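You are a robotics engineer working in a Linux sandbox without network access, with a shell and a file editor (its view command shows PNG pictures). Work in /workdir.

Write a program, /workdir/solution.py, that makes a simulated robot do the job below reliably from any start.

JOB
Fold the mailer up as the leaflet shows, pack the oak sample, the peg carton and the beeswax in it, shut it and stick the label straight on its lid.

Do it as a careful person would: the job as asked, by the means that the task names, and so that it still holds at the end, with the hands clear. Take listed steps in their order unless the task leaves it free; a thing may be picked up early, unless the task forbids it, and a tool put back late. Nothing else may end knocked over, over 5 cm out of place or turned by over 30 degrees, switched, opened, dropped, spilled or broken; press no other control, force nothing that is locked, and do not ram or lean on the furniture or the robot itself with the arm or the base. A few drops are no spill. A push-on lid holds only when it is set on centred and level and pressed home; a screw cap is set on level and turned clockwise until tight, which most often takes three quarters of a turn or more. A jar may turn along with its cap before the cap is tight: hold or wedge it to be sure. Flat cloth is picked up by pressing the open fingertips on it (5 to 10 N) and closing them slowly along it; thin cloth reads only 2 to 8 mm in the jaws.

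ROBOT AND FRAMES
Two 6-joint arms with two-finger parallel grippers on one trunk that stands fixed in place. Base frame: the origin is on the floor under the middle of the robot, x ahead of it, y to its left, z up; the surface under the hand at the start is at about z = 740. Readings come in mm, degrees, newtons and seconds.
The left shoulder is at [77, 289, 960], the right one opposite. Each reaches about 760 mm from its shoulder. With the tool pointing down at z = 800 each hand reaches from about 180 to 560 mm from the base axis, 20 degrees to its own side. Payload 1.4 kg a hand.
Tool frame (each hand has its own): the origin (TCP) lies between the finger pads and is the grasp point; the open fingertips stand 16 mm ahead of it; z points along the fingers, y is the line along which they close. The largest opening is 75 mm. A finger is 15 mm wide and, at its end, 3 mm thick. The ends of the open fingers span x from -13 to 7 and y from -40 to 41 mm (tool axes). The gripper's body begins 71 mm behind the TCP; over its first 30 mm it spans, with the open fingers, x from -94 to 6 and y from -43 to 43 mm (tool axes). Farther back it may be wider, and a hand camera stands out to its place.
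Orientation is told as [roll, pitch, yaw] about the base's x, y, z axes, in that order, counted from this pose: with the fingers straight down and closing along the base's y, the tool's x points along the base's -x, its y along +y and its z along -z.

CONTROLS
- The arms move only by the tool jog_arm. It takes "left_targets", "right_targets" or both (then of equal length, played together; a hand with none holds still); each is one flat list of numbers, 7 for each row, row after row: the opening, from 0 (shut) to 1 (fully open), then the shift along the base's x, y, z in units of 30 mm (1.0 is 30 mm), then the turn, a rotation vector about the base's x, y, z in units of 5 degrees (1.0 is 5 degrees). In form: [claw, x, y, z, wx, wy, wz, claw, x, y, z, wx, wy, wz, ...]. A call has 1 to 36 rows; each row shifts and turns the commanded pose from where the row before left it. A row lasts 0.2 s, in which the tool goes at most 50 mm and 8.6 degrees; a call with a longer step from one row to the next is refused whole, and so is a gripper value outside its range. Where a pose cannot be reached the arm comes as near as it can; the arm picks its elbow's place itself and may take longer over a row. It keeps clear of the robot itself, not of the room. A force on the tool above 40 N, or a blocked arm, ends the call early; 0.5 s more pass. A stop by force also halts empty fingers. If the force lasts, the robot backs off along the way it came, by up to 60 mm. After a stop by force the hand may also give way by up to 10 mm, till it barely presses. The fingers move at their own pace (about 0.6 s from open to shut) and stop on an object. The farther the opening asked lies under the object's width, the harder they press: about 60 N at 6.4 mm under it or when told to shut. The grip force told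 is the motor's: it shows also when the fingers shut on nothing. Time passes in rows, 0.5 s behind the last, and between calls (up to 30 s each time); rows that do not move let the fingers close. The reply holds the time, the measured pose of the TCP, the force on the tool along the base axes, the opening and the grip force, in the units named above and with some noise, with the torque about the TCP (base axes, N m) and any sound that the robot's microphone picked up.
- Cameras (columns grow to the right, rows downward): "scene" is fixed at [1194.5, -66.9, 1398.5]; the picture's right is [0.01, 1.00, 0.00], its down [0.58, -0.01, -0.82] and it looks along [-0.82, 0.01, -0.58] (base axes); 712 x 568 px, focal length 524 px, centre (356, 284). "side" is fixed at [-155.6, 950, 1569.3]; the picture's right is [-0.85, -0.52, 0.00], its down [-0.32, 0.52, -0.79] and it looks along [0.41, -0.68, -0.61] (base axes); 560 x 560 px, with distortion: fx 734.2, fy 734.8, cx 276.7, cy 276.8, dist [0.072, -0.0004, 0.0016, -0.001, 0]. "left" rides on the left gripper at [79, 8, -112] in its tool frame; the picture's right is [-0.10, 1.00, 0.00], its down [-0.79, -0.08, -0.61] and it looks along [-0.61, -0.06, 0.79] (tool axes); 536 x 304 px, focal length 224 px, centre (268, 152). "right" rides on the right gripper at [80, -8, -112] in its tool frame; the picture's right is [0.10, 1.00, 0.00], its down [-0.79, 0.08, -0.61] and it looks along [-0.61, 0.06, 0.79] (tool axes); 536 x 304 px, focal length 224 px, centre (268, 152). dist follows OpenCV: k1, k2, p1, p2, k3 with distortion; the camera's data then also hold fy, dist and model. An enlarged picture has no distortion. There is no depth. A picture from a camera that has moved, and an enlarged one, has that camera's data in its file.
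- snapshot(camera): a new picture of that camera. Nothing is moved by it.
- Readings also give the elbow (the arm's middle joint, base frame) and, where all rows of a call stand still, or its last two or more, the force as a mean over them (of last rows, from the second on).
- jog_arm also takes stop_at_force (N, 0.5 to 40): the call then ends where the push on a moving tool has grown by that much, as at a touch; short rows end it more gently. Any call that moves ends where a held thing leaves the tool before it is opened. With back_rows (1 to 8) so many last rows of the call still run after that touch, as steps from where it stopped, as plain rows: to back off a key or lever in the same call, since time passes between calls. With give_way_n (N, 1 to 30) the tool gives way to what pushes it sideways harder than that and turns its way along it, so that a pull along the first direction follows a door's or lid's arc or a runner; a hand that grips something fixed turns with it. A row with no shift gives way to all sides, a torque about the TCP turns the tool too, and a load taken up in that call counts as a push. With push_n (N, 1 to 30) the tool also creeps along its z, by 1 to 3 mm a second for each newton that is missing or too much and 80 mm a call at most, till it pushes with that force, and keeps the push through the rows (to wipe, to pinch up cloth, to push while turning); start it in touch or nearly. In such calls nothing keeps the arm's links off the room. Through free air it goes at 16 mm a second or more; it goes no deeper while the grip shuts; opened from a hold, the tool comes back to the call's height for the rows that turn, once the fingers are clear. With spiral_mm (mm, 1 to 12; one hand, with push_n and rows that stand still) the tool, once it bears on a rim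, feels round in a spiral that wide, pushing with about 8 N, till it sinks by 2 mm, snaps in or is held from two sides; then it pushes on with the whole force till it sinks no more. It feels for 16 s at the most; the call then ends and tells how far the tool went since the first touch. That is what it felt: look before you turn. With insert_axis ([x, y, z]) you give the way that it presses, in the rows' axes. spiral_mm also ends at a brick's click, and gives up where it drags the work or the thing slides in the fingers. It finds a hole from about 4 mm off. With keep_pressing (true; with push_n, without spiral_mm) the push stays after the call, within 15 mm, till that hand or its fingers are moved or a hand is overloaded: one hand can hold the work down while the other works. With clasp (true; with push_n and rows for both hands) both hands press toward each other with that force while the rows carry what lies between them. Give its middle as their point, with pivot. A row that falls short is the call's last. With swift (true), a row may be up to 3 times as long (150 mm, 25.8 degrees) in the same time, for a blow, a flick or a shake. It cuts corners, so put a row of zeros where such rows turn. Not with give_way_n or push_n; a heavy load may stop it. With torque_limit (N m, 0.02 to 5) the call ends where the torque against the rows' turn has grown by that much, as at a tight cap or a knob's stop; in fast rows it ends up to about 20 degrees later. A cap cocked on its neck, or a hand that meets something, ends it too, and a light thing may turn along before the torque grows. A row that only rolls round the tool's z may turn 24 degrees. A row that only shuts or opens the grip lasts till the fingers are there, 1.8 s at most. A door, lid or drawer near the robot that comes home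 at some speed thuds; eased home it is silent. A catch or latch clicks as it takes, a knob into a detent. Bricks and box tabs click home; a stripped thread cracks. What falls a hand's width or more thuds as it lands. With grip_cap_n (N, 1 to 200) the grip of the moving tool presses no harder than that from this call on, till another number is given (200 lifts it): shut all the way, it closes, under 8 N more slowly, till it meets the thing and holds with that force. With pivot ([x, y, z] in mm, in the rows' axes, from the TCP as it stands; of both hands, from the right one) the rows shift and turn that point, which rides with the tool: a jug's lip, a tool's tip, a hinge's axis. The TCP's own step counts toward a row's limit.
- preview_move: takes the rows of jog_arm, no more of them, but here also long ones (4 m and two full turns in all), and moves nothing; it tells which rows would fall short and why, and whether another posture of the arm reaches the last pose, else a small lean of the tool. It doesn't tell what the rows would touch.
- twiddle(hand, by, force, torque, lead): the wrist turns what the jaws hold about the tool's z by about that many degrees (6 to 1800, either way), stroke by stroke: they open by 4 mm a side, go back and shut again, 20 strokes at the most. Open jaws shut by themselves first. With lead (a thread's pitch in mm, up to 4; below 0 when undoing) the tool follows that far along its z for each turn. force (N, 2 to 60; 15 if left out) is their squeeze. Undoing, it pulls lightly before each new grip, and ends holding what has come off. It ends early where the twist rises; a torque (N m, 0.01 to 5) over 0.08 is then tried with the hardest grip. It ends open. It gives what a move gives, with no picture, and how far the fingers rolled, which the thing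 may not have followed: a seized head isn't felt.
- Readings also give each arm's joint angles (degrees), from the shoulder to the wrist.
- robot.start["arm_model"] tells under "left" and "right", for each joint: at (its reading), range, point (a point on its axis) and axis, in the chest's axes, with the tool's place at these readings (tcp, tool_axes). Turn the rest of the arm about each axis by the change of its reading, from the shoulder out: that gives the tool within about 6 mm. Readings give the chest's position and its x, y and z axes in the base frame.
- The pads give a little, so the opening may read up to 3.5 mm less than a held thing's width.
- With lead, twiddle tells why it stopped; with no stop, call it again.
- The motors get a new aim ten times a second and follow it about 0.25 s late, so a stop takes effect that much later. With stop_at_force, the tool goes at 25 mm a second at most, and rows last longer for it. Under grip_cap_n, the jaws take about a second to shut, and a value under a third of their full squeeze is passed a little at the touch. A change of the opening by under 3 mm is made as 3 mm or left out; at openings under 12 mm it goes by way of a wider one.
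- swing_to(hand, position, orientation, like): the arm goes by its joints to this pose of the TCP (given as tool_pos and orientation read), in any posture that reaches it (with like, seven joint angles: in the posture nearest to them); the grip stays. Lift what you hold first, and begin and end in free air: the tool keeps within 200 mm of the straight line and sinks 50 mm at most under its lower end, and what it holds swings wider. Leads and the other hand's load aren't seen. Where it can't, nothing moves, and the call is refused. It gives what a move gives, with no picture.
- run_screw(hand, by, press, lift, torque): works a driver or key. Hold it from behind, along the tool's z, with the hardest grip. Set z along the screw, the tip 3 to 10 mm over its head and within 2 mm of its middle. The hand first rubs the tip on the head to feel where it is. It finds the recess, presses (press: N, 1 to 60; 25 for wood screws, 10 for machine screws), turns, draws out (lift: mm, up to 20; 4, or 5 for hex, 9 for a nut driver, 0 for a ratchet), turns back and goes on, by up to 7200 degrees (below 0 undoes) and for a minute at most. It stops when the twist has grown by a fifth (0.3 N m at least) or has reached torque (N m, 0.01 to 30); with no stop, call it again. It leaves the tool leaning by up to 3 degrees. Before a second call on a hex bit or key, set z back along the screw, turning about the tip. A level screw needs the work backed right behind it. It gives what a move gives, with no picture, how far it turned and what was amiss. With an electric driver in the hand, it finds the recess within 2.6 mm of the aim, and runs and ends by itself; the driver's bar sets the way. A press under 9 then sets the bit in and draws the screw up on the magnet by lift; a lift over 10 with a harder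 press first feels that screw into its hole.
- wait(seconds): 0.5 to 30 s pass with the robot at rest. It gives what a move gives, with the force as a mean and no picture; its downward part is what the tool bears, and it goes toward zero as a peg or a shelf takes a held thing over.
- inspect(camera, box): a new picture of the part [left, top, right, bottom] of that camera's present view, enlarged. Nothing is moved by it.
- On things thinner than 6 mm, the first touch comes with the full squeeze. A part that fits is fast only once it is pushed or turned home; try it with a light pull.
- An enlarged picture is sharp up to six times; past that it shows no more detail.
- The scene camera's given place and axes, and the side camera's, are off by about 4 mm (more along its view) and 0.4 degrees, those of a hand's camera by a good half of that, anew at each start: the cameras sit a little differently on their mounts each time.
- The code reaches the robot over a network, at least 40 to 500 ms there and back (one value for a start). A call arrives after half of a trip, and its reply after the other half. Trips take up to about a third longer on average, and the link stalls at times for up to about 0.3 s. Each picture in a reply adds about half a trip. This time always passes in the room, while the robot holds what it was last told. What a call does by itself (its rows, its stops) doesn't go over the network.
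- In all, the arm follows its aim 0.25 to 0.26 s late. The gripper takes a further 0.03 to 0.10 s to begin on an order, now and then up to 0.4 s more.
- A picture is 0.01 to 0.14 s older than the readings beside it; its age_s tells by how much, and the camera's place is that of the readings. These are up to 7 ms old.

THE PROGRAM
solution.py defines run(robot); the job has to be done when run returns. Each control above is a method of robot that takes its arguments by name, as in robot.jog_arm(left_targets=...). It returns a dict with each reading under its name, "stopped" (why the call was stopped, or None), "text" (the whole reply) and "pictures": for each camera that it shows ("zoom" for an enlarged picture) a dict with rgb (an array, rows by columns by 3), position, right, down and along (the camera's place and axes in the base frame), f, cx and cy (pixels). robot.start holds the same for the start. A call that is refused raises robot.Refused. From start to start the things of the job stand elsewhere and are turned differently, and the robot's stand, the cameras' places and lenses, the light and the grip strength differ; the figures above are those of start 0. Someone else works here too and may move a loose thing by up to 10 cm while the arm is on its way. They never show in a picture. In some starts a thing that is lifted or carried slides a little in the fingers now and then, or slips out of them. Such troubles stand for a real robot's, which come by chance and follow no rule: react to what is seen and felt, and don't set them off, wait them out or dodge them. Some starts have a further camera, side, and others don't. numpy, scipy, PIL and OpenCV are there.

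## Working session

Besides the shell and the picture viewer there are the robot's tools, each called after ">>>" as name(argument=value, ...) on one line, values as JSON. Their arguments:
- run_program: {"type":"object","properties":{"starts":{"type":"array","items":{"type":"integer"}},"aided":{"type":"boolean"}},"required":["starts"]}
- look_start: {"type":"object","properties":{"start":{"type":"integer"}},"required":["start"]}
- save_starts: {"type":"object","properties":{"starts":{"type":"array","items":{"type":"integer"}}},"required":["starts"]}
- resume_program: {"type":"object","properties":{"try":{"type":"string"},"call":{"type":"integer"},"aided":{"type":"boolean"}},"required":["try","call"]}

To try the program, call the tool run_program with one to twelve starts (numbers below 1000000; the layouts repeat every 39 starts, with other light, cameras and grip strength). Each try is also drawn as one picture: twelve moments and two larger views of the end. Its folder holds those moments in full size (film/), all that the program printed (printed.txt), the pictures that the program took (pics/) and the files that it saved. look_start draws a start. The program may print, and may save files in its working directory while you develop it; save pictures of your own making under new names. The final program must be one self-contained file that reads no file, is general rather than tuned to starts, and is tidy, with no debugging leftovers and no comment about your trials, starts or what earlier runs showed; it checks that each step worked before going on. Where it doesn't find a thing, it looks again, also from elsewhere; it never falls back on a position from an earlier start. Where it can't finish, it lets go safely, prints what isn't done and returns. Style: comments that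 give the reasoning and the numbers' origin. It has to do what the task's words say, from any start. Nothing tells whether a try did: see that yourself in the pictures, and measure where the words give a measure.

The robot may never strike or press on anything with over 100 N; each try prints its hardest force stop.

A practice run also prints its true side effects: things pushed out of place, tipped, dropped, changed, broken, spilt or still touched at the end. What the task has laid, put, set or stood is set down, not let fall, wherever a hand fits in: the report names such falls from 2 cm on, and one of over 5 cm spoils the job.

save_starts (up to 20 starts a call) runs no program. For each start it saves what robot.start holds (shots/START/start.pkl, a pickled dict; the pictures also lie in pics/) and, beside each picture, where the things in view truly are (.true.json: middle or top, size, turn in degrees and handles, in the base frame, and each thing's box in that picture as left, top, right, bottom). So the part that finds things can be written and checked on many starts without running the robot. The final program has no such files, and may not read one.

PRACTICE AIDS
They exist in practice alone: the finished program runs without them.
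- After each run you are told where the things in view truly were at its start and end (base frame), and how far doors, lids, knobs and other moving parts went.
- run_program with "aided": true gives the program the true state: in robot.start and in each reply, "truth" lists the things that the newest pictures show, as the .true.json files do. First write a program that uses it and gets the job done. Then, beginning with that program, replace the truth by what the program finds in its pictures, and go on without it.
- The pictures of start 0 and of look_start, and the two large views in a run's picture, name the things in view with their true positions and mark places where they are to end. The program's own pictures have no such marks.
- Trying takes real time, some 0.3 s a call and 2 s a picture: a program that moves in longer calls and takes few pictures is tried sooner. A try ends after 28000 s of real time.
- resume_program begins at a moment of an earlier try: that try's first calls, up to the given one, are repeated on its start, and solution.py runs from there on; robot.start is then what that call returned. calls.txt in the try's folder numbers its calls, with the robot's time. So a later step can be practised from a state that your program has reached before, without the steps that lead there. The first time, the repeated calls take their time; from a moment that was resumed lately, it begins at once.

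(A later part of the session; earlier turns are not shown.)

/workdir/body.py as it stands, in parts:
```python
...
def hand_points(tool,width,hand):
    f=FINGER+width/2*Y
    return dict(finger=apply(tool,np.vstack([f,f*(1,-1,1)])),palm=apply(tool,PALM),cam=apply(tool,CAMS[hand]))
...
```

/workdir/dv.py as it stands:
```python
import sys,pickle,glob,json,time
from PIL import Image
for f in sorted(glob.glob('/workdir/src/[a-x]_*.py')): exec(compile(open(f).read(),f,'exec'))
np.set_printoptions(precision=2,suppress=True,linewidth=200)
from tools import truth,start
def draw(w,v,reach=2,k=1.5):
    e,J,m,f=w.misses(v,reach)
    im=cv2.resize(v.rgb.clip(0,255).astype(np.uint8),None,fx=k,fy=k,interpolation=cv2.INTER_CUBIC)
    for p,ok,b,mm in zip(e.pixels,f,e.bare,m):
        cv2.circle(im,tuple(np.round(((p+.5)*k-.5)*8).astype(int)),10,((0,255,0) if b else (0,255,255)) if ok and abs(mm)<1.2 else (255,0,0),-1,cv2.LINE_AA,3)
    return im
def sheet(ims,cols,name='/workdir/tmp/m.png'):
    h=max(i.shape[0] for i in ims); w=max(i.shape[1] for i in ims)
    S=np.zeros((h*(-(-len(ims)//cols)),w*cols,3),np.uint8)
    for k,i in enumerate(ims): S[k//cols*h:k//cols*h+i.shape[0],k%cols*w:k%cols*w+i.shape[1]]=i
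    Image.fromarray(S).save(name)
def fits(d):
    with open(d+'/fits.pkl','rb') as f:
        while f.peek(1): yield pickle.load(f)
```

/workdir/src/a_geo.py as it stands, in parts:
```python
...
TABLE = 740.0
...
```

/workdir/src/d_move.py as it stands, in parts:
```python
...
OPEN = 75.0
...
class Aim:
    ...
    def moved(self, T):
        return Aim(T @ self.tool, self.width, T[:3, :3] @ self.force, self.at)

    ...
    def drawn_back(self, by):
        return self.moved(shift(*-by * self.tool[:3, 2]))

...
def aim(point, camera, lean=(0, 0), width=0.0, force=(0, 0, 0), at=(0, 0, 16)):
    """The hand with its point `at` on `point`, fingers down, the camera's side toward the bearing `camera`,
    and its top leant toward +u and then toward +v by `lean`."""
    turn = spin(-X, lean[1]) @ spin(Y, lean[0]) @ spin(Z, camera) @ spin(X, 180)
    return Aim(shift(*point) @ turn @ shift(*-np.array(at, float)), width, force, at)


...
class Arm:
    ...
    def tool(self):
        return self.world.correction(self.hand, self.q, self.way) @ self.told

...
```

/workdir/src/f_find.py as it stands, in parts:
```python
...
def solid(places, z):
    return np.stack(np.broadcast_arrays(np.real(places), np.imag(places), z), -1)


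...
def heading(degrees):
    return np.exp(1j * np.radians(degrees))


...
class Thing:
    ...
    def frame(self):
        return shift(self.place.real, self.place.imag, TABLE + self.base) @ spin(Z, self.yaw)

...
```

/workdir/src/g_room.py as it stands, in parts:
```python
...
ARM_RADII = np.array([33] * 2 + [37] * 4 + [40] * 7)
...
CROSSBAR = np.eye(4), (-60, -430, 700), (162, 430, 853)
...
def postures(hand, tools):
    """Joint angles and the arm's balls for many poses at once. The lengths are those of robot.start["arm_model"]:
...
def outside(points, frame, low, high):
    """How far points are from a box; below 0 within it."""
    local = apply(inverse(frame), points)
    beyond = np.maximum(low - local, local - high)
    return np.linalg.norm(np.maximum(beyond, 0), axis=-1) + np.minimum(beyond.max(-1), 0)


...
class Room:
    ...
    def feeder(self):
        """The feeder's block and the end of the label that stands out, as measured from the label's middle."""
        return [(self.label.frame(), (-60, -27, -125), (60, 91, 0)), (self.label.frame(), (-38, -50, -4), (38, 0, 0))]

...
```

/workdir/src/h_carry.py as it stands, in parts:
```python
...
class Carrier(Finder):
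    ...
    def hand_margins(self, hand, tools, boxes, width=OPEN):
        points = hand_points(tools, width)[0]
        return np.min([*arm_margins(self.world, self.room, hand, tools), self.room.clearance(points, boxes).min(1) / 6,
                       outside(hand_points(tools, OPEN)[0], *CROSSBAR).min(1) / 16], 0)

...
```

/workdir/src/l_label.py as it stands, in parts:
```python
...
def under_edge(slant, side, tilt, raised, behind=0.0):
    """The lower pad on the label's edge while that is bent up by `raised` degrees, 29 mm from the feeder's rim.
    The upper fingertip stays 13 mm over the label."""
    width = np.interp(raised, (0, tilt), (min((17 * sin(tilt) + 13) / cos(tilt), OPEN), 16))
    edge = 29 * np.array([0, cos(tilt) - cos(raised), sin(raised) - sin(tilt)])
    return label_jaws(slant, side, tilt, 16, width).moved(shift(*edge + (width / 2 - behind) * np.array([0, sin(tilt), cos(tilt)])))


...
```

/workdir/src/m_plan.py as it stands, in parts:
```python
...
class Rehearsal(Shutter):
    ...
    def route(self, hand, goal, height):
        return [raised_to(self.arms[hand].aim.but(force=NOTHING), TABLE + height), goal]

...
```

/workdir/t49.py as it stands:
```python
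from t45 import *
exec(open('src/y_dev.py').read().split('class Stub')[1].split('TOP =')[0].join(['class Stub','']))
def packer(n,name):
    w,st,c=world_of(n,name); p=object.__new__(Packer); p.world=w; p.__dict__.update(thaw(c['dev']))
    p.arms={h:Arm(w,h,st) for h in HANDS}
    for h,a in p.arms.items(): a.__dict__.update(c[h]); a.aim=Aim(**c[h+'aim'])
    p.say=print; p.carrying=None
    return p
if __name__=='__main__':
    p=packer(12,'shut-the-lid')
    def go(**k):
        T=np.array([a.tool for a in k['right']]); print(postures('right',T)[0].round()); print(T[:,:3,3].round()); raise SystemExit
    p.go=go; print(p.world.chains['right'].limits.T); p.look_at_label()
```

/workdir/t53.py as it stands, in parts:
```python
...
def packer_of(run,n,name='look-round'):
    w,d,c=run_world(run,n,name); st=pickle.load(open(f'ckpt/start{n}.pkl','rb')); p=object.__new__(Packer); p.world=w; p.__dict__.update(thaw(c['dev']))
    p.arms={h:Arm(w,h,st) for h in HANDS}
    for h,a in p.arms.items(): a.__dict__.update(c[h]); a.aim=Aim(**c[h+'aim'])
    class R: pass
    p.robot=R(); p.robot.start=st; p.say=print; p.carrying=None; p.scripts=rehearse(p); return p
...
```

```bash
cd /workdir && cat src/g_room.py src/h_carry.py
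```

```text
# ---------------------------------------------------------------- room for the arms

def strung(*corners):
    """Points about 12 mm apart along a line through the corners."""
    corners = np.array(corners, float)
    return np.vstack([np.linspace(a, b, int(np.linalg.norm(b - a) / 12) + 2)[:-1] for a, b in zip(corners, corners[1:])])


def box_edges(xs, ys, zs):
    return np.vstack([strung(*[(xs[i], ys[j], z) for i, j in ((0, 0), (0, 1), (1, 1), (1, 0), (0, 0))]) for z in zs])


def thinned(points, cell):
    return np.unique(np.round(points / cell), axis=0, return_index=True)[1]


# The hand's edges in tool axes, from the task's figures and the pictures; a finger's y counts from its pad.
FINGER = strung((7, 0, -62), (7, 0, 16), (7, 4, 16), (7, 8, -10), (7, 28, -62), (-60, 28, -62), (-98, 10, -62), (-98, 0, -45),
                (-56, 0, -27), (-33, 0, -10), (-8.5, 0, 16), (-8.5, 4, 16), (-15, 8, -10), (-60, 28, -62))
PALM = np.vstack([box_edges((-94, 6), (-43, 43), (-62, -101)), box_edges((64, 96), (-22, 22), (-98, -130)),
                  strung((6, 0, -105), (64, 0, -105))])
# Balls that fill the wrist (2), its motor (4) and the forearm (7).
ARM_RADII = np.array([33] * 2 + [37] * 4 + [40] * 7)
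# The robot's crossbar, with the 12 mm that it keeps the (open) hand off it.
CROSSBAR = np.eye(4), (-60, -430, 700), (162, 430, 853)


def hand_points(tools, widths):
    """Points on the hand for each of its poses, and how far behind the fingertips each is."""
    finger = FINGER + np.multiply.outer(np.broadcast_to(widths, len(tools)), Y / 2)[:, None]
    points = np.hstack([finger, finger * (1, -1, 1), np.broadcast_to(PALM, (len(tools), *PALM.shape))])
    return points @ tools[:, :3, :3].transpose(0, 2, 1) + tools[:, None, :3, 3], 16 - points[0, :, 2]


def postures(hand, tools):
    """Joint angles and the arm's balls for many poses at once. The lengths are those of robot.start["arm_model"]:
    shoulder, upper arm and forearm work in one upright plane, which also holds the wrist's middle."""
    def dot(a, b):
        return (a * b).sum(-1)

    def normal(a):
        return a / np.linalg.norm(a, axis=-1, keepdims=True)

    def angle(y, x):
        return np.degrees(np.arctan2(y, x))

    s, fingers = SIDE[hand], tools[:, :3, 2]
    shoulder, wrist = np.array([60, 300 * s, 960]), tools[:, :3, :3] @ (-44, 0, -166) + tools[:, :3, 3]
    out = normal((wrist - shoulder) * (1, 1, 0))
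    across = np.cross(Z, out)
    link = normal(fingers - dot(fingers, across)[:, None] * across)
    motor, knuckle = np.cross(across, link), wrist - 74 * link
    r, z = dot(knuckle - shoulder, out) - 20, knuckle[:, 2] - shoulder[2]
    stretch = (r ** 2 + z ** 2 - 264 ** 2 - 252 ** 2) / (2 * 264 * 252)
    bend = np.degrees(np.arccos(np.clip(stretch, -1, 1)))
    upper = angle(r, z) - angle(252 * sin(bend), 264 + 252 * cos(bend))
    q = np.c_[-s * angle(out[:, 1], out[:, 0]), upper, bend + 13.8 - 600 * np.maximum(stretch - 1, 0),
              (angle(dot(link, out), link[:, 2]) - upper - bend + 166.2) % 360 - 180,
              np.degrees(np.arccos(-s * dot(fingers, across))),
              -s * angle(dot(np.cross(motor, tools[:, :3, 0]), fingers), dot(motor, tools[:, :3, 0]))]
    elbow = shoulder + out * (20 + 264 * sin(upper))[:, None] + Z * 264 * cos(upper)[:, None]
    balls = [wrist + 35 * fingers, wrist] + [wrist + motor * d for d in (-68, -35, 35, 68)]
    return q, np.stack(balls + [knuckle + (elbow - knuckle) * share for share in np.linspace(0, 1, 7)], 1)


def outside(points, frame, low, high):
    """How far points are from a box; below 0 within it."""
    local = apply(inverse(frame), points)
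    beyond = np.maximum(low - local, local - high)
    return np.linalg.norm(np.maximum(beyond, 0), axis=-1) + np.minimum(beyond.max(-1), 0)


def arms_apart(left, right):
    """The least distance between the arms, each given as poses and widths."""
    parts = []
    for hand, (tools, widths) in zip(HANDS, (left, right)):
        points = hand_points(tools, widths)[0][:, ::4]
        parts.append(np.hstack([points, postures(hand, tools)[1]]))
    radii = np.r_[np.full(points.shape[1], 5), ARM_RADII]
    return np.array([(cdist(*pair) - radii[:, None] - radii).min() for pair in zip(*parts)])


class Plan:
    """Signed distances on the table's grid from an area; above 0 outside of it."""

    def __init__(self, area):
        inner, outer = (cv2.distanceTransform(np.uint8(part), cv2.DIST_L2, 5) for part in (area, ~area))
        self.distance = CELL * np.clip(outer - inner, -999, 999)

    def __call__(self, places):
        cells = (places - TABLE_GRID[0, 0]) / CELL + 0.5 + 0.5j
        return self.distance[tuple(np.clip(part, 0, n - 1).astype(int) for part, n in zip((cells.real, cells.imag), TABLE_GRID.shape))]


class Room:
    """What the arms and the card have to keep clear of."""

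    def __init__(self, views, floor):
        self.wood = mosaic(views, looks_like_table, TABLE_GRID, TABLE + 1, 0)[0]
        self.blank = Plan(owner_at(apply(inverse(floor), solid(TABLE_GRID, TABLE))) > 0)(TABLE_GRID) < 14

        # The table stands square to the robot. Some views take the floor for wood, but far fewer than the table.
        def extent(shares):
            return np.argmax(np.cumsum(np.array(shares) - 0.55))

        columns = np.percentile(np.maximum(self.wood, self.blank)[50:125], 65, 0)
        right, left = 180 - extent(columns[180::-1]), 180 + extent(columns[180:])
        near = 80 - extent([np.percentile(np.r_[row[~covered], 1], 65) for row, covered in
                            zip(self.wood[80::-1, right:left], self.blank[80::-1, right:left])])
        table = np.zeros(TABLE_GRID.shape, bool)
        table[near + 1:, right + 1:left + 1] = True
        self.off_table = Plan(table)
        self.goods, self.label = the_goods(), the_label()

    def map_the_rest(self):
        """What else stands on the table counts as tall. A place is bare if a quarter of the views sees wood there,
        for the others may look at something before it."""
        rest = (self.off_table(TABLE_GRID) < -20) & (self.wood < 0.25) & ~self.blank
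        for frame, low, high in self.feeder() + self.boxes(self.goods):
            rest &= outside(solid(TABLE_GRID, TABLE + 1), frame, low, high) > 28
        self.off_rest = Plan(cv2.morphologyEx(np.uint8(rest), cv2.MORPH_OPEN, np.ones((13, 13))) > 0)

    def free_for(self, thing):
        """Where on the table's grid a thing may be: on the table, and not where another one is, unless it was put on that."""
        free = self.off_table(TABLE_GRID) < -10
        for other in self.goods + [self.label]:
            if other is not thing and other.place is not None and (thing.place is None or abs(thing.place - other.place) > 45):
                free &= other.beyond(TABLE_GRID, other.place, other.yaw) > 15
        return free

    def plan(self, low, tall):
        """Distances from the goods less `low`, or from the taller things less `tall`, whichever is smaller."""
        def near(boxes, z):
            return Plan(np.min([outside(solid(TABLE_GRID, TABLE + z), *box) for box in boxes], 0) < 1).distance

        plan = Plan(self.blank)
        plan.distance = np.minimum(near(self.boxes(self.goods), 8) - low,
                                   np.minimum(near(self.feeder(), 73), self.off_rest.distance) - tall)
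        return plan

    def feeder(self):
        """The feeder's block and the end of the label that stands out, as measured from the label's middle."""
        return [(self.label.frame(), (-60, -27, -125), (60, 91, 0)), (self.label.frame(), (-38, -50, -4), (38, 0, 0))]

    def boxes(self, goods):
        return [(good.frame(), good.size * (-0.5, -0.5, -3), good.size * (0.5, 0.5, 1)) for good in goods]

    def clearance(self, points, boxes):
        # The leaflet leans away from the robot by 28 degrees and is 270 mm high.
        height = points[..., 2] - TABLE
        rest = np.maximum(0.9 * self.off_rest(flat(points) - 0.5 * height) - 4, height - 275)
        return np.min([rest] + [outside(points, *box) for box in boxes], 0)


def arm_margins(world, room, hand, tools):
    """For each pose, how well the joints stay in range and the arm keeps clear; 1 is enough, 0 is at the limit."""
    q, balls = postures(hand, tools)
    low, high = (world.chains[hand].limits + world.x[world.at[hand, "joints"], None]).T
    return np.array([np.minimum(q - low, high - q).min(1) / 8 + 0.2,
                     (room.clearance(balls, room.feeder()) - ARM_RADII).min(1) / 15,
                     (outside(balls, *CROSSBAR) - ARM_RADII).min(1) / 25 + 0.5])


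# ---------------------------------------------------------------- looking round

# x, y, z, the camera's bearing and the lean, for the left hand; the right one mirrors them.
LOOKOUTS = ((310, 400, 920, 180, (-3, 0)), (380, 480, 900, 105, (0, 0)), (440, 270, 900, 160, (-12, 0)),
            (300, 170, 920, 180, (-3, 0)), (420, 200, 890, 55, (0, 0)))
MORE_LOOKOUTS = ((330, 300, 910, 130, (0, 0)), (400, 400, 900, 180, (-10, 0)), (330, 480, 900, 150, (0, 0)))
# A thing scores 0.5 to 0.9 where it is.
FOUND = 0.42


def turn_label_to_feeder(label, views):
    """The label's outline is the same both ways round; the dark feeder shows beyond its far end."""
    beyond = grid(72j, 45, 12, 6) * heading(label.yaw)
    ends = [mosaic(views, lambda light, *_: light, label.place + s * beyond, TABLE + label.base, 0)[0].mean() for s in (1, -1)]
    label.yaw = (label.yaw + 180 * np.argmin(ends) + 180) % 360 - 180


class Finder(Worker):
    def stand_by(self, *hands):
        """Takes hands up and out to their own sides, the farther if the mailer lies that way."""
        for hand in hands:
            aside = self.overhead(hand, 330, 330 + np.clip(SIDE[hand] * self.world.floor()[1, 3], 0, 150), 880, 120, (0, 15))
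            if np.abs(between(self.arms[hand].aim.tool, aside.tool)).max() > 1:
                self.travel(hand, aside, 105)

    def overhead(self, hand, x, y, z, camera, lean):
        return aim((x, y * SIDE[hand], z), camera * SIDE[hand], (lean[0], lean[1] * SIDE[hand]), OPEN)

    def look_from(self, spot, hands=HANDS):
        self.go(**{hand: [self.overhead(hand, *spot)] for hand in hands})
        return [self.view(hand) for hand in hands]

    def toned(self, views):
        for view in views:
            self.world.place(view)
            view.tones = np.float16(tones(view))
        return views

    def find_blank(self, views):
        world = self.world
        share, *lie = seek_blank(views)
        world.reset(world.at["mailer"], lie, (25, 25, 8))
        for cameras in (self.fixed, ["left"], ["right"]):
            world.fit([view for view in views if view.name in cameras], WIDE_REACHES)
        return share

    def explore(self):
        """Finds the blank, learns on it how the arms and cameras err, and then maps the table."""
        world, views = self.world, [self.view(name, picture) for name, picture in self.robot.start["pictures"].items()]
        share = self.find_blank(views); self.say('blank', share)
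        for spot in LOOKOUTS:
            new = self.look_from(spot) + [self.view(name) for name in self.fixed if spot is LOOKOUTS[0]]
            views += new
            if share < 0.2:
                share = self.find_blank(new)
            else:
                world.fit(new, WIDE_REACHES[2:])
        self.require(share >= 0.2, "the blank was not found")
        x, y = np.clip(world.floor()[:2, 3], (330, -70), (430, 50))
        for u, v, z, camera, lean in ((130, -30, 110, 130, (-12, 25)), (130, 20, 110, 90, (0, 5)), (120, 0, 100, 90, (-5, 22))):
            self.go(**{hand: [self.overhead(hand, x + v, u + y * SIDE[hand], TABLE + z, camera, lean)] for hand in HANDS})
            views += [self.view(hand) for hand in HANDS]
            world.fit(views[-2:], WIDE_REACHES[3:])
        room = self.room = Room(self.toned(views), world.floor())
        for thing in room.goods[::-1] + [room.label]:
            if not self.spot(thing, views):
                self.search_for(thing)
        turn_label_to_feeder(room.label, views)
        room.map_the_rest()

    def spot(self, thing, views, near=None):
        """Notes where the views show a thing, within `near` mm of its last place or anywhere; tells whether they do."""
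        away = np.abs(TABLE_GRID - thing.place) / near if near else 0
        score, place, yaw = thing.seek(views, self.room.free_for(thing) * (away < 1) * (1 - 0.25 * away ** 2)); self.seen(thing, score, place, yaw)
        if score > FOUND:
            thing.place, thing.yaw = place, thing.yaw + (yaw - thing.yaw + 90) % 180 - 90
        return score > FOUND

    def search_for(self, thing):
        self.stand_by(*HANDS)
        views = self.toned([self.view(name) for name in self.fixed])
        for spots in (MORE_LOOKOUTS, LOOKOUTS[:4]):
            for spot in spots:
                views += self.toned(self.look_from(spot))
            if self.spot(thing, views):
                return
        raise Hindered(f"the {thing.name} was not found")


# ---------------------------------------------------------------- carrying the goods

# The lean toward the camera lifts the fingers' wide blades over the box's wall; the grip may be off the middle.
GRIP_SHAPES = np.array([(lean, along) for lean in (10, 18, 26, 34) for along in (-14, 0, 14)])
GRIPS = [touch((along, 0, 4), -Z, 0, (lean, 0), OPEN) for lean, along in GRIP_SHAPES]
# Enough for 60 g at a friction of 0.3 with a wide margin, and too little to dent a carton.
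LIGHT_GRIP = 12


def shortfall(margins):
    return np.maximum(1 - margins, 0) ** 2


class Carrier(Finder):
    """The goods stand on the left, so the left hand carries them."""

    def hand_margins(self, hand, tools, boxes, width=OPEN):
        points = hand_points(tools, width)[0]
        return np.min([*arm_margins(self.world, self.room, hand, tools), self.room.clearance(points, boxes).min(1) / 6,
                       outside(hand_points(tools, OPEN)[0], *CROSSBAR).min(1) / 16], 0)

    def card_boxes(self):
        """The panels that stand up, made thick toward their outer faces."""
        return [(frame, (*PANELS[name][3].min(0)[:2], -20), (*PANELS[name][3].max(0)[:2], 9 if "outer" in name else CARD))
                for name, frame in self.world.frames().items()
                if name.split()[-1] in ("front", "back", "lid", "tuck", "wing", "outer", "ear") and frame[2, 2] < 0.9]

    def obstacles(self, good):
        room = self.room
        return room.feeder() + self.card_boxes() + room.boxes([other for other in room.goods if other is not good])

    def grip_costs(self, good, frames, width, above):
        """For each frame and grip, how short of room the arm is down there and at the pose `above` it."""
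        tools = [(np.array(frames)[:, None] @ np.array([lift(grip).tool for grip in GRIPS])).reshape(-1, 4, 4)
                 for lift in (lambda grip: grip, above)]
        margins = np.minimum(*(self.hand_margins("left", part, self.obstacles(good), width) for part in tools))
        return shortfall(margins).reshape(len(frames), -1)

    def plan_carry(self, good, frame, targets, prices):
        """The cost of the best way to take a good from a frame to one of the targets (frames whose x points to the
        hand's camera); the grip, in the good's frame; and the frame that the good ends in."""
        turns = np.array([spin(Z, turn) for turn in range(0, 360, 20 if good.corner else 180)])
        take = self.grip_costs(good, frame @ turns, OPEN, lambda grip: grip.drawn_back(100))
        put = self.grip_costs(good, targets, good.size[1] + 7, lambda grip: grip.moved(shift(z=80))) + np.reshape(prices, (-1, 1))
        lean, along = GRIP_SHAPES.T
        costs = take.min(0) + put.min(0) + 0.002 * np.abs(lean - 16) + np.abs(along) * (9 if good.corner else 0.004)
        k = costs.argmin()
        turn = turns[take[:, k].argmin()]
        return costs[k] - np.min(prices), GRIPS[k].moved(turn), targets[put[:, k].argmin()] @ inverse(turn)

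    def look_for(self, good):
        """Tells whether the left hand sees the good where it was; if it doesn't see it at all, both search for it."""
        place, yaw = good.place, good.yaw
        if not self.spot(good, self.toned([self.view("left")]), 170):
            self.search_for(good)
            return False
        return abs(good.place - place) < 20 and abs(good.yaw - yaw) < 15

    def come_over(self, good, targets, prices):
        """Takes the open hand to just above the good, looking again on the way. Returns the plan that still holds."""
        for _ in range(6):
            cost, grip, target = self.plan_carry(good, good.frame(), targets, prices)
            if cost > 0.7:
                self.push_free(good, targets[:12], prices[:12])
                continue
            self.travel("left", grip.drawn_back(100).moved(good.frame()), 100)
            if self.look_for(good):
                self.go(left=[grip.drawn_back(50).moved(good.frame())])
                if self.look_for(good):
                    return grip, target
        raise Hindered(f"the {good.name} cannot be reached")

    def push_free(self, good, targets, prices):
        """Pushes a good that is too far, too near or too hemmed in for a grip by 80 mm, with the shut fingertips."""
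        boxes, choices = self.obstacles(good), []
        for way in heading(np.arange(0, 360, 30)):
            line, track = good.place - way * np.arange(80), good.place + way * np.linspace(20, 90, 5)
            behind = line[good.beyond(line, good.place, good.yaw) < 18][-1]
            hooks = [touch(solid(behind, TABLE + 3), -Z, camera, solid(lean * way, 0))
                     for lean in (0, 18, 36) for camera in range(0, 360, 30)]
            costs = shortfall(np.min([self.hand_margins("left", np.array([pose_of(hook).tool for hook in hooks]), boxes, 0)
                                      for pose_of in (lambda hook: hook, lambda hook: hook.drawn_back(45),
                                                      lambda hook: hook.moved(shift(*solid(98 * way, 0))))], 0))
            costs += np.repeat((0, 0.05, 0.15), 12)
            room = min(self.room.clearance(solid(track, TABLE + 8), boxes).min(), -self.room.off_table(track).max() - 30)
            then = self.plan_carry(good, shift(*solid(80 * way, 0)) @ good.frame(), targets, prices)[0]
            choices.append((costs.min() + shortfall(room / 60) + np.sqrt(then) / 3, way, hooks[costs.argmin()], costs.min()))
        _, way, hook, cost = min(choices, key=lambda choice: choice[0])
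        self.require(cost < 1, f"no finger fits behind the {good.name}")
        end = hook.moved(shift(*solid(98 * way, 0)))
        self.travel("left", hook.drawn_back(45), 100)
        self.go(left=[hook], within=3, speed=80)
        self.push(60, 1, left=[end.but(force=solid(1.5 * way, 0))]); self.show("pushed free", "left")
        self.go(left=[end.moved(shift(*solid(-12 * way, 12))), end.moved(shift(*solid(-12 * way, 60)))])
        good.place += 80 * way

    def carry(self, good, targets, prices, height, by=NOTHING):
        """Takes a good to the best of the targets and sets it down. On the way its bottom is so high, and it comes
        straight in from the offset `by`."""
        arm = self.arms["left"]
        self.stand_by("right")
        grip, target = self.come_over(good, targets, prices)
        around, down = grip.moved(good.frame()), grip.but(0).moved(target)
        self.go(left=[around], within=2, speed=90)
        self.push(rest=7, grip_cap_n=LIGHT_GRIP, left=[around.but(0)]); self.show("gripped", "left")
        self.require(-5 < arm.width - good.size[1] < 3, f"the {good.name} is not in the jaws")
        self.carrying = good
        over = down.moved(shift(z=TABLE + height - target[2, 3]))
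        self.go(left=self.route("left", over.moved(shift(*by)), height) + [over], speed=130, within=2)
        self.require(arm.width > good.size[1] - 6, f"the {good.name} has slipped from the jaws")
        self.push(70, left=[down.moved(shift(z=6))])
        self.push(25, 1, left=[down.but(force=-2.5 * Z)]); self.show("set", "left")
        self.carrying = None
        good.place, good.yaw, good.base = flat(target[:3, 3]), bearing(flat(target[:3, 0])), target[2, 3] - TABLE
        free = down.but(good.size[1] + 7)
        self.push(left=[down])
        self.push(rest=4, grip_cap_n=200, left=[free])
        self.go(left=[over.but(free.width).moved(shift(z=15))], speed=110)

    def depots(self, good, busy):
        """Places on the table for a good that is in the way, and what speaks against each."""
        room = self.room
        places, yaws = (part.ravel() for part in np.meshgrid(grid(400 + 330j, 200, 280, 20), (90, 135, 180)))
        corners = places + heading(yaws) * np.array([[1], [-1]]) * (good.size[0] - good.size[1]) / 2
        others = [other.beyond(corners, other.place, other.yaw) for other in room.goods if other is not good]
        wood = Plan(cv2.blur(np.maximum(room.wood, room.blank), (5, 5)) < 0.6)
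        # These are distances from the good's middle line; half of its width is 26 mm.
        prices = (shortfall((busy(corners).min(0) - 26) / 30) + shortfall((np.min(others, (0, 1)) - 26) / 35)
                  + shortfall((-room.off_table(corners).max(0) - 26) / 60) + shortfall((room.off_rest(corners).min(0) - 26) / 50)
                  + 0.2 * shortfall(np.maximum(wood(corners).min(0), 0) / 26) + np.abs(places - good.place) / 2000)
        best = np.argsort(prices + shortfall((480 - np.abs(places - flat(self.arms["left"].chain.points[0]))) / 20))[:60]
        return [shift(place.real, place.imag, TABLE) @ spin(Z, yaw) for place, yaw in zip(places[best], yaws[best])], prices[best]
```

```bash
cd /workdir && cat S.sh L.sh P.sh mk.sh; ls; ls tries 2>/dev/null | tail -3; cat src/y_dev.py
```

```text
#!/bin/bash
# S.sh RUN: troubles and the end of each start
for d in /workdir/runs/$1_*; do echo -n "== $(basename $d | sed 's/.*start//'): "; grep "^==" $d/log.txt | tail -1 | sed 's/== //' | tr '\n' ' '; grep "^END" $d/log.txt
awk '{n=($1=="look"||$1=="seen")?$2:$1; if (n ~ /^[0-9]+$/) c=n+0; if ($0 ~ /TROUBLE|NOT DONE|FAILED|Error/ || ($0 ~ /^ +[0-9]+ \[/ && $0 !~ /heard: click/ && $0 !~ /^ +[0-9]+ \[\(.stops so far/)) print "   ", c, $0}' $d/log.txt | sed -E 's/ +/ /g' | cut -c1-${2:-150} | head -${3:-7}; done
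#!/bin/bash
# L.sh RUN START FROM TO [width]: log lines between two calls
awk -v a=$3 -v b=$4 '{n=($1=="look"||$1=="seen")?$2:$1; if (n ~ /^[0-9]+$/) c=n+0; if (c>=a && c<=b) print}' /workdir/runs/$1_start$2/log.txt | sed -E 's/ +/ /g; s/\[ /[/g; s/\.0([],])/\1/g; s/ (lfe|rfe|lbe|rbe)=(9[0-5]|8[89])//g' | grep -v "^ [0-9]* \[(.stops so far" | cut -c1-${5:-210}
#!/bin/bash
# P.sh RUN START CALL... : montage of the pictures taken at those calls -> tmp/m.png
python3 - "$@" <<'F'
import sys,glob,re
from mont import mont
d=f'/workdir/runs/{sys.argv[1]}_start{sys.argv[2]}'
L=[l.split() for l in open(d+'/calls.txt') if l[0].isdigit()]
shots=[int(l[0]) for l in L if l[3] in('snapshot','inspect')]
fs=[f for f in sorted(glob.glob(d+'/pics/*.png'),key=lambda f:int(f.split('/')[-1].split('_')[0])) if not f.split('/')[-1].startswith('000')]
assert len(fs)==len(shots),(len(fs),len(shots))
sel=[fs[shots.index(int(n))] for n in sys.argv[3:]]
mont(sel,'/workdir/tmp/m.png',2 if len(sel)<5 else 3,536 if len(sel)<5 else 450)
F
#!/bin/bash
# usage: mk.sh [experiment file] -> solution.py
cd /workdir; cat src/[a-y]_*.py ${1:-src/z_exp.py} > solution.py; python3 -m py_compile solution.py
L.sh
P.sh
S.sh
__pycache__
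bak
body.py
bx.sh
caps.py
capsfit.py
ckpt
dv.py
e62.py
e63.py
ed.py
fake.py
lg.sh
lib0.py
mk.sh
mont.py
old
ov.py
pics
plan.py
rs.py
runs
sc.py
shots
sl.sh
solution.py
src
start0
t1.py
t10.py
t11.py
t12.py
t13.py
t14.py
t15.py
t16.py
t17.py
t18.py
t19.py
t2.py
t20.py
t21.py
t22.py
t23.py
t24.py
t25.py
t26.py
t27.py
t28.py
t29.py
t3.py
t30.py
t31.py
t32.py
t33.py
t34.py
t35.py
t36.py
t37.py
t38.py
t40.py
t41.py
t42.py
t43.py
t44.py
t45.py
t46.py
t47.py
t48.py
t49.py
t5.py
t50.py
t51.py
t52.py
t53.py
t54.py
t55.py
t56.py
t57.py
t6.py
t7.py
t8.py
t9.py
tmp
tools.py
z_old.py
z_prev.py


import resource, pickle, os, copy, time, traceback, glob, re
np.set_printoptions(precision=1, suppress=True, linewidth=200)
FAKE = os.environ.get('V'); NUMBER = int(FAKE or re.findall(r'start(\d+)', os.getcwd())[-1])
class Stub:
    def __init__(s, robot, start): s.robot, s.start = robot, start
    def __getattr__(s, k): return getattr(s.robot, k)
def freeze(o):
    if isinstance(o, (Room, Plan, Thing)): return ('#', type(o).__name__, freeze(o.__dict__))
    if callable(o): return ('#', 'fn', o.__name__)
    return {k: freeze(v) for k, v in o.items()} if isinstance(o, dict) else [freeze(v) for v in o] if isinstance(o, list) else o
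def thaw(o):
    if isinstance(o, tuple) and o[:1] == ('#',):
        if o[1] == 'fn': return globals()[o[2]]
        r = object.__new__(globals()[o[1]]); r.__dict__.update(thaw(o[2])); return r
    return {k: thaw(v) for k, v in o.items()} if isinstance(o, dict) else [thaw(v) for v in o] if isinstance(o, list) else o
TOP = globals().get('Packer', Folder)
class Dev(TOP):
    def __init__(s, robot):
        s.n = 0; s.tr = {}; s.fits = []; s.out = open('log.txt', 'a'); s.clock = 0; s.done = None; s.fresh = []; c = None; now = robot.start
        if now['clock'] > 1:
            f = min(glob.glob(f'/workdir/ckpt/{NUMBER}_*.pkl'), key=lambda f: (round(abs(float(f[:-4].split('_')[-1]) - now['clock']), 1), -os.path.getmtime(f)))
            c = pickle.load(open(f, 'rb')); robot = Stub(robot, c.get('start') or pickle.load(open(f'/workdir/ckpt/start{NUMBER}.pkl', 'rb'))); s.say('resumed', f, now['clock'])
        s.upd(robot.start); s.cams = {k: View(v) for k, v in robot.start['pictures'].items() if k not in HANDS}
        super().__init__(robot)
        if c:
            s.__dict__.update(thaw(c['dev'])); s.world.__dict__.update(c['world'])
            for h, a in s.arms.items():
                a.__dict__.update(c[h]); a.aim = Aim(**c[h + 'aim']); a.read(now)
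        fit = s.world.fit
        def logged(views, *a, **o):
            w = s.world; g = fit(views, *a, **o)
            if s.done: s.say(f'   look {s.n} {g[0]}/{g[1]}', w.x[w.at['mailer']], ' '.join(f'{s.short(k)}={a:.0f}' for k, a in w.angles().items() if abs(a) > 1.5), '|', s.state())
            return g
        s.world.fit = logged
    def reckon(s, views, ranges, slid):
        vs = []
        for v in views:
            v = copy.copy(v); v.rgb = v.rgb.clip(0, 255).astype(np.uint8); v.tones = None; vs.append(v.__dict__)
        w = s.world; rec = dict(n=s.n, views=vs, x0=w.x.copy(), P0=w.P.copy(), seen=dict(w.last_seen_at), ranges=ranges, slid=slid, mounts=w.mounts, truth={k: s.tr[k] for k in s.fresh}, old=dict(s.tr))
        try: super().reckon(views, ranges, slid)
        finally: s.dump(dict(rec, x=w.x.copy()))
    def checkpoint(s, name):
        s.done = name
        if FAKE: return
        s.call('wait', seconds=0.5)
        f = f'/workdir/ckpt/start{NUMBER}.pkl'
        if not os.path.exists(f): pickle.dump(s.robot.start, open(f, 'wb'))
        c = dict( dev=freeze({k: v for k, v in s.__dict__.items() if k in ('n', 'tr', 'done') + KEEP}), world={k: v for k, v in s.world.__dict__.items() if k not in ('chains', 'fit')})
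        for h, a in s.arms.items(): c[h] = {k: v for k, v in a.__dict__.items() if k not in ('world', 'chain', 'aim')}; c[h + 'aim'] = a.aim.__dict__
        pickle.dump(c, open(f'/workdir/ckpt/{NUMBER}_{name.replace(" ", "-")}_{s.clock}.pkl', 'wb')); s.say(f'== {name} done at call {s.n} t={s.clock:.0f}')
    def upd(s, r):
        for t in r.get('truth', []): s.tr[t['name']] = t
        if 'truth' in r: s.fresh = [t['name'] for t in r['truth']]
        s.clock = r.get('clock', s.clock)
        if 'left_grip_force' in r: s.last = r
    def call(s, tool, **a):
        r = super().call(tool, **a); s.n += 1; s.upd(r)
        if tool in ('jog_arm', 'swing_to', 'wait'):
            extra = [l for l in r['text'].split('\n') if not any(l.startswith(k) for k in ('clock', 'left_', 'right_', 'chest', 'left joints allow', 'right joints allow', 'stops so far'))]
            extra += [(k, v) for k, v in r.items() if k not in s.robot.start and k != 'truth' and not k.startswith(HANDS)]
            if extra: s.say('  ', s.n, extra)
        return r
    def say(s, *a): print(*a, file=s.out, flush=True)
    def short(s, k): return ''.join(w[0] for w in k.split()) if ' ' in k else k[:2]
    def now(s, k, default=0): return s.tr.get('mailer ' + k, {}).get('now', default)
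    def zoom(s, name, P, half):
        v = s.cams[name]; p = v.project(P); h = half * v.f[0] / v.depth(P)
        return s.call('inspect', camera=name, box=[int(p[0] - h), int(p[1] - h), int(p[0] + h), int(p[1] + h)])
    def peek(s, half=200):
        for n in s.cams: s.zoom(n, s.world.floor()[:3, 3] + (0, 0, 50), half)
    def state(s):
        m = s.tr.get('mailer')
        return ("M=%.0f,%.0f,%.0f,%.0f,%.0f " % (*m['centre'], m['yaw'], m['tilt']) if 'mailer' in s.fresh else '') + ' '.join(s.short(n[7:]) + f"={s.tr[n]['now']:.0f}" for n in s.fresh if abs(s.tr[n].get('now', 0)) >= 1.5)
    def show(s, tag, *hs):
        B = inverse(s.world.floor()); out = f"{s.n} t={s.clock:.0f} {tag}:"
        for h in hs:
            a = s.arms[h]; p = apply(B @ a.tool(), a.aim.at)
            out += f" {h[0]} {np.round(p).astype(int)} err{np.round(p - apply(B @ a.aim.tool, a.aim.at)).astype(int)} w{a.width:.1f} g{s.last[h + '_grip_force']:.0f} F{np.round(B[:3, :3] @ a.force).astype(int)}"
        s.say(out, s.state())
    def seen(s, th, score, place, yaw):
        t = s.tr.get(th.name); e = ''
        if t: e = 'err %.1f %.1f %.1f z=%.0f tilt=%.0f%s' % ((place - flat(t['centre'])).real, (place - flat(t['centre'])).imag, 0 if th.corner else (yaw - t['yaw'] + 90) % 180 - 90, t['centre'][2], t['tilt'], '' if th.name in s.fresh else ' old')
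        s.say(f'   seen {s.n} {th.name} {score:.2f} {place:.0f} {yaw:.0f}', e)
    def dump(s, fit):
        with open('fits.pkl', 'ab') as f: pickle.dump(fit, f)
    def save(s):
        pickle.dump(dict(start={k: v for k, v in s.robot.start.items() if k != 'pictures'}), open('log.pkl', 'wb'))
KEEP = ('room', 'lies', 'clicks', 'curled')
def run(robot):
    t0 = time.time(); d = Dev(robot); todo = stages(d); names = [n for n, _ in todo]
    try:
        for name, step in todo[names.index(d.done) + 1 if d.done else 0:]:
            step(); d.checkpoint(name)
    except Exception as e: d.say('FAILED', name, traceback.format_exc() if not isinstance(e, Hindered) else e)
    d.say('END', d.n, d.clock, 'cpu', round(time.process_time()), 'wall', round(time.time() - t0), 'MB', resource.getrusage(0).ru_maxrss // 1000)
    d.save()
```

```bash
cd /workdir && grep -h "out of reach" runs/06[012]_*/log.txt | sed -E 's/ +/ /g' | cut -c1-420 | head -30; grep -h "out of reach" runs/0[3-6]*/log.txt | grep -o "([^)]*)" | sed -E 's/[0-9.]+/N/g' | sort | uniq -c | sort -rn | head -20
```

```text
 235 ['left hand out of reach, approached as far as the arm can: row 13 (row 13: the arm would meet the other arm; short by 9.0 mm and 0.0 degrees)']
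TROUBLE crease the right flap a pose was out of reach
 236 ['left hand out of reach, approached as far as the arm can: row 1 (row 1: the arm would meet the other arm; short by 10.0 mm and 0.0 degrees)']
 244 ['left hand out of reach, approached as far as the arm can: row 13 (row 13: the arm would meet the other arm; short by 5.0 mm and 0.0 degrees)']
TROUBLE crease the right flap a pose was out of reach
 245 ['left hand out of reach, approached as far as the arm can: row 1 (row 1: the arm would meet the other arm; short by 8.0 mm and 1.0 degrees)']
 253 ['left hand out of reach, approached as far as the arm can: row 14 (row 14: the arm would meet the other arm; short by 3.0 mm and 0.0 degrees)']
TROUBLE crease the right flap a pose was out of reach
 254 ['left hand out of reach, approached as far as the arm can: row 1 (row 1: the arm would meet the other arm; short by 7.0 mm and 1.0 degrees)']
 262 ['left hand out of reach, approached as far as the arm can: row 14 (row 14: the arm would meet the other arm; short by 8.0 mm and 1.0 degrees)']
TROUBLE crease the right flap a pose was out of reach
 263 ['left hand out of reach, approached as far as the arm can: row 1 (row 1: the arm would meet the other arm; short by 8.0 mm and 1.0 degrees)']
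 545 ["right hand out of reach, approached as far as the arm can: row 2 (row 2: the arm would meet the robot's body; short by 16.0 mm and 1.0 degrees)"]
TROUBLE raise the walls and roll the right side a pose was out of reach
 548 ["right hand out of reach, approached as far as the arm can: row 1 (row 1: the arm would meet the robot's body; short by 8.0 mm and 1.0 degrees)"]
 585 ["right hand out of reach, approached as far as the arm can: row 12 (row 12: the arm would meet the robot's body; short by 5.0 mm and 2.0 degrees)"]
TROUBLE raise the walls and roll the right side a pose was out of reach
 588 ["right hand out of reach, approached as far as the arm can: row 1 (row 1: the arm would meet the robot's body; short by 35.0 mm and 6.0 degrees)"]
 610 ["right hand out of reach, approached as far as the arm can: row 9 (row 9: the arm would meet the robot's body; short by 3.0 mm and 1.0 degrees)"]
TROUBLE raise the walls and roll the right side a pose was out of reach
 613 ["right hand out of reach, approached as far as the arm can: row 1 (row 1: the arm would meet the robot's body; short by 23.0 mm and 3.0 degrees)"]
 658 ['right hand out of reach, approached as far as the arm can: row 20 (row 20: joint 3, 4 at its end (1 is at the shoulder); short by 7.0 mm and 4.0 degrees)', ('stops so far', '1, the hardest at 40 N')]
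FAILED stick the label a pose was out of reach
 447 ["left hand out of reach, approached as far as the arm can: row 2 (row 2: the arm would meet the robot's body; short by 3.0 mm and 0.0 degrees)"]
TROUBLE pack a pose was out of reach
 622 ["right hand out of reach, approached as far as the arm can: row 16 (row 16: the arm would meet the robot's body; short by 3.0 mm and 4.0 degrees)"]
TROUBLE take the label a pose was out of reach
 637 ["right hand out of reach, approached as far as the arm can: row 16 (row 16: the arm would meet the robot's body; short by 2.0 mm and 3.0 degrees)"]
TROUBLE take the label a pose was out of reach
 652 ["right hand out of reach, approached as far as the arm can: row 16 (row 16: the arm would meet the robot's body; short by 2.0 mm and 4.0 degrees)"]
     29 (row N: the arm would meet the other arm; short by N mm and N degrees)
     20 (row N: the arm would meet the robot's body; short by N mm and N degrees)
      8 (row N: joint N at its end (N is at the shoulder)
      1 (row N: joint N, N at its end (N is at the shoulder)
      1 ('stops so far', 'N, the hardest at N N')
```

```bash
cd /workdir && cat src/z_exp.py; cat t53.py; ./L.sh 062 16 440 450 260; ./L.sh 062 16 613 625 260; sed -n 620,626p runs/062_start16/calls.txt | cut -c1-400; ls runs/062_start16
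```

```text
def stages(d):
    return d.agenda()
from t49 import *
from t50 import run_world
def packer_of(run,n,name='look-round'):
    w,d,c=run_world(run,n,name); st=pickle.load(open(f'ckpt/start{n}.pkl','rb')); p=object.__new__(Packer); p.world=w; p.__dict__.update(thaw(c['dev']))
    p.arms={h:Arm(w,h,st) for h in HANDS}
    for h,a in p.arms.items(): a.__dict__.update(c[h]); a.aim=Aim(**c[h+'aim'])
    class R: pass
    p.robot=R(); p.robot.start=st; p.say=print; p.carrying=None; p.scripts=rehearse(p); return p
def draw(p,lies,S=3):
    r=p.room; pl=r.plan(0,0).distance
    im=np.uint8(np.dstack([r.wood*120+60]*3)); im[pl<0]=(0,0,200); im[r.off_table.distance>0]//=3
    im=cv2.resize(im,None,fx=S,fy=S,interpolation=0)
    for lie,col in zip(lies,[(255,255,255),(0,255,0),(255,200,0),(0,255,255),(255,0,255)]*9):
        for q in flat(apply(lying(lie),EDGE_POINT[EDGE_CUT])):
            c=(q-TABLE_GRID[0,0])/CELL*S; cv2.circle(im,(int(c.imag),int(c.real)),1,col,-1)
    return im[::-1,::-1]
if __name__=='__main__':
    p=packer_of(sys.argv[1],int(sys.argv[2])); np.set_printoptions(precision=1,suppress=True,linewidth=200)
    print('hand card bar table apart | L range, room, bar | R ...')
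    for part,lie in p.lies.items():
        for q in ('ears','box','lid'): print(part,lie,q,p.scripts[q].margins(p.world,p.room,*lie), round(p.cost([q],lie),2))
    print(p.tr['leaflet'] if 'leaflet' in p.tr else list(p.tr))
    cv2.imwrite('tmp/m.png',draw(p,[p.lie(),p.lies['ears'],p.lies['box']]))
 look 441 129/485 [388.8 4.6 -90.3] fr=89 ba=92 li=-34 ro=90 rt=90 ri=90 lo=90 lt=90 li=90 | M=391,2,741,-90,0 rwt=93 lwt=81 row=90 low=90 riw=86
 look 441 130/484 [388.8 4.7 -90.3] fr=89 ba=92 li=-34 ro=90 rt=90 ri=90 lo=90 lt=90 li=90 | M=391,2,741,-90,0 rwt=93 lwt=81 row=90 low=90 riw=86
 look 441 130/485 [388.8 4.6 -90.3] fr=89 ba=92 li=-34 ro=90 rt=90 ri=90 lo=90 lt=90 li=90 | M=391,2,741,-90,0 rwt=93 lwt=81 row=90 low=90 riw=86
 look 441 129/485 [388.8 4.7 -90.3] fr=89 ba=92 li=-34 ro=90 rt=90 ri=90 lo=90 lt=90 li=90 | M=391,2,741,-90,0 rwt=93 lwt=81 row=90 low=90 riw=86
 seen 444 peg carton 0.78 296+311j 39 err -5.4 -1.6 0.5 z=748 tilt=0
 seen 446 peg carton 0.70 295+311j 37 err -6.0 -2.0 -0.7 z=748 tilt=0
 447 ["left hand out of reach, approached as far as the arm can: row 2 (row 2: the arm would meet the robot's body; short by 3.0 mm and 0.0 degrees)"]
TROUBLE pack a pose was out of reach
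 look 616 221/577 [384.8 6.2 -90.9] fr=89 ba=91 li=92 tu=90 ro=90 rt=90 ri=90 rw=97 lo=90 lt=90 li=90 lw=90 | M=389,4,741,-91,0 rwt=93 lwt=82 row=90 riw=86 low=90 rlw=92 liw=97 llw=93 li=91 tf=88
 seen 621 label 0.70 279-396j 92 err -5.0 5.1 -0.4 z=815 tilt=0
label plan (np.float64(0.2909524070427174), np.float64(7.5), -1, np.int64(66), np.int64(45), 0)
 622 ["right hand out of reach, approached as far as the arm can: row 16 (row 16: the arm would meet the robot's body; short by 3.0 mm and 4.0 degrees)"]
TROUBLE take the label a pose was out of reach
620 932.0 s jog_arm
621 932.1 s snapshot
622 936.7 s jog_arm
623 938.1 s jog_arm
624 939.5 s jog_arm
625 941.5 s jog_arm
626 946.5 s jog_arm
calls.txt
film
film.png
fits.pkl
log.pkl
log.txt
pics
printed.txt
solution.py
```

```bash
cd /workdir && cat body.py | head -40; cat > t58.py <<'F'
from t53 import *
p=packer_of('062',16,'shut-the-lid'); np.set_printoptions(precision=0,suppress=True,linewidth=200)
L=p.room.label; print(L.place,L.yaw)
L.place=279-396j; L.yaw=92 if abs((L.yaw-92+180)%360-180)<90 else -88
slant,side,tilt=7.5,-1,66
overs=[aim(solid(L.place,TABLE+140),camera,solid(lean*heading(camera),0),OPEN) for lean in (0,-12,12) for camera in range(0,360,15)]
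m=p.hand_margins("right",np.array([o.tool for o in overs]),p.room.feeder())
p.arms['right'].aim=overs[np.argmax(np.minimum(m,2))]
around=under_edge(slant,side,tilt,0,7).moved(L.frame())
path=p.route('right',around.drawn_back(35),130)
for a in path:
    q,b=postures('right',a.tool[None]); pts=hand_points(a.tool[None],OPEN)[0][0]
    col=lambda P:np.hypot(np.hypot(P[...,0]-60,P[...,1]+300),np.maximum(P[...,2]-960,0))
    print(a.tool[:3,3],np.round(a.tool[:3,2],2)*100,q[0],'bar',outside(pts,*CROSSBAR).min().round(),'col hand',col(pts).min().round(),'balls',(col(b[0])-ARM_RADII)[:8].round(),'bar balls',(outside(b[0],*CROSSBAR)-ARM_RADII).min().round())
F
python3 t58.py
```

```text
"""Point-cloud model of an arm for offline clearance checks."""
from dv import *
from scipy.spatial import ConvexHull, cKDTree
def surf(V,step=7):
    V=np.array(V,float); H=ConvexHull(V); out=[]
    for a,b,c in V[H.simplices]:
        n=int(max(np.linalg.norm(b-a),np.linalg.norm(c-a),np.linalg.norm(b-c))/step)+1
        out+=[a+(b-a)*i/n+(c-a)*j/n for i in range(n+1) for j in range(n+1-i)]
    out=np.array(out); _,k=np.unique(np.round(out/step*1.3),axis=0,return_index=True); return np.vstack([out[k],V[H.vertices]])
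def box(x,y,z): return [(a,b,c) for a in x for b in y for c in z]
def cyl(a,b,r):
    a,b=np.array(a,float),np.array(b,float); d=unit(b-a); e=unit(np.cross(d,[.3,.5,.81])); f=np.cross(d,e)
    return [p+r*(cos(t)*e+sin(t)*f) for p in(a,b) for t in range(0,360,30)]
FINGER=np.vstack([surf(box((-8.5,7),(0,4),(16.3,))+box((-33,7),(0,),(-10,))+box((-15,7),(8,),(-10,)),3),
  surf(box((-33,7),(0,),(-10,))+box((-15,7),(8,),(-10,))+[(-56,0,-27),(-98,0,-45),(-98,0,-62),(7,0,-62),(7,28,-62),(-60,28,-62),(-98,10,-62)],5)])
PALM=np.vstack([surf(box((-94,6),(-43,43),(-62,-101))),surf(cyl((-44,0,-100),(-44,0,-135),33))])
def CAM(s): return np.vstack([surf(box((64,96),(8*s-16,8*s+16),(-98,-130))),surf(box((-15,70),(8*s-12,8*s+12),(-105,-130)))])
CAMS={'left':CAM(1),'right':CAM(-1)}
def hand_points(tool,width,hand):
    f=FINGER+width/2*Y
    return dict(finger=apply(tool,np.vstack([f,f*(1,-1,1)])),palm=apply(tool,PALM),cam=apply(tool,CAMS[hand]))
UC=surf(cyl((0,0,0),(0,0,1),1),.25)
def tube(a,b,r):
    d=b-a; L=np.linalg.norm(d); e=unit(np.cross(d,[.3,.5,.81])); f=np.cross(d/L,e); t=np.linspace(0,1,int(L/12)+2)[:,None,None]; an=np.arange(0,360,20.)[None,:,None]
    side=(a+d*t+r*(cos(an)*e+sin(an)*f)).reshape(-1,3); caps=[(p+k*r*(cos(an)*e+sin(an)*f)).reshape(-1,3) for p in(a,b) for k in(.3,.65)]
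    return np.vstack([side]+caps)
def arm_points(ch,q,width,hand):
    T,p,a=ch.forward(q); out=hand_points(T,width,hand); c5=apply(T,(-44,0,-164))
    out['wrist']=np.vstack([tube(c5-a[4]*32,c5+a[4]*98,31),tube(p[3]-a[3]*38,p[3]+a[3]*38,32),tube(p[3],c5,30)])
    out['fore']=tube(p[3],p[2]+(np.cross(a[2],p[3]-p[2]))*-0.1,32)
    return out
def gap(A,B):
    best=(1e9,None,None)
    for k,b in B.items():
        t=cKDTree(b)
        for j,a in A.items():
            dd=t.query(a,distance_upper_bound=120)[0].min()
            if dd<best[0]: best=(dd,j,k)
    return best
def bar(A):
(280.3344225024355-397.48511374229906j) -87.82467220780381
[ 279. -396.  896.] [   0.   -0. -100.] [-34.  -7. 130.  56.  90. 101.] bar 85.0 col hand 160.0 balls [204. 216. 275. 244. 180. 152. 247. 227.] bar balls 161.0
[ 263. -375.  895.] [   4.   -3. -100.] [-32. -10. 134.  54.  90.  78.] bar 64.0 col hand 148.0 balls [192. 203. 263. 231. 167. 138. 233. 214.] bar balls 158.0
[ 244. -363.  893.] [   8.   -5. -100.] [-29. -15. 137.  52.  90.  55.] bar 46.0 col hand 127.0 balls [181. 191. 251. 220. 155. 125. 220. 202.] bar balls 156.0
[ 225. -359.  892.] [ 13.  -7. -99.] [-27. -19. 140.  51.  90.  33.] bar 32.0 col hand 90.0 balls [170. 179. 240. 208. 143. 113. 208. 191.] bar balls 154.0
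[ 211. -362.  891.] [ 17.  -9. -98.] [-25. -23. 143.  49.  91.  10.] bar 30.0 col hand 48.0 balls [159. 168. 229. 197. 132. 102. 196. 181.] bar balls 152.0
[ 203. -371.  890.] [ 22. -10. -97.] [-22. -27. 145.  48.  91. -13.] bar 37.0 col hand 41.0 balls [149. 157. 218. 186. 120.  90. 184. 170.] bar balls 149.0
[ 203. -381.  888.] [ 26. -11. -96.] [-20. -31. 148.  46.  91. -35.] bar 31.0 col hand 78.0 balls [138. 145. 207. 175. 108.  77. 171. 158.] bar balls 144.0
[ 211. -390.  887.] [ 31. -12. -94.] [-17. -35. 152.  44.  91. -58.] bar 24.0 col hand 95.0 balls [127. 132. 194. 162.  94.  63. 156. 144.] bar balls 136.0
[ 224. -393.  886.] [ 36. -12. -93.] [-15. -39. 156.  41.  91. -81.] bar 28.0 col hand 104.0 balls [115. 117. 181. 148.  79.  47. 139. 129.] bar balls 125.0
[ 241. -388.  884.] [ 41. -12. -91.] [ -13.  -43.  160.   38.   91. -103.] bar 37.0 col hand 100.0 balls [104. 103. 167. 134.  64.  32. 121. 113.] bar balls 111.0
[ 241. -388.  857.] [ 41. -12. -91.] [ -13.  -40.  165.   29.   91. -103.] bar 17.0 col hand 100.0 balls [ 99.  91. 155. 122.  52.  20.  99.  93.] bar balls 83.0
```

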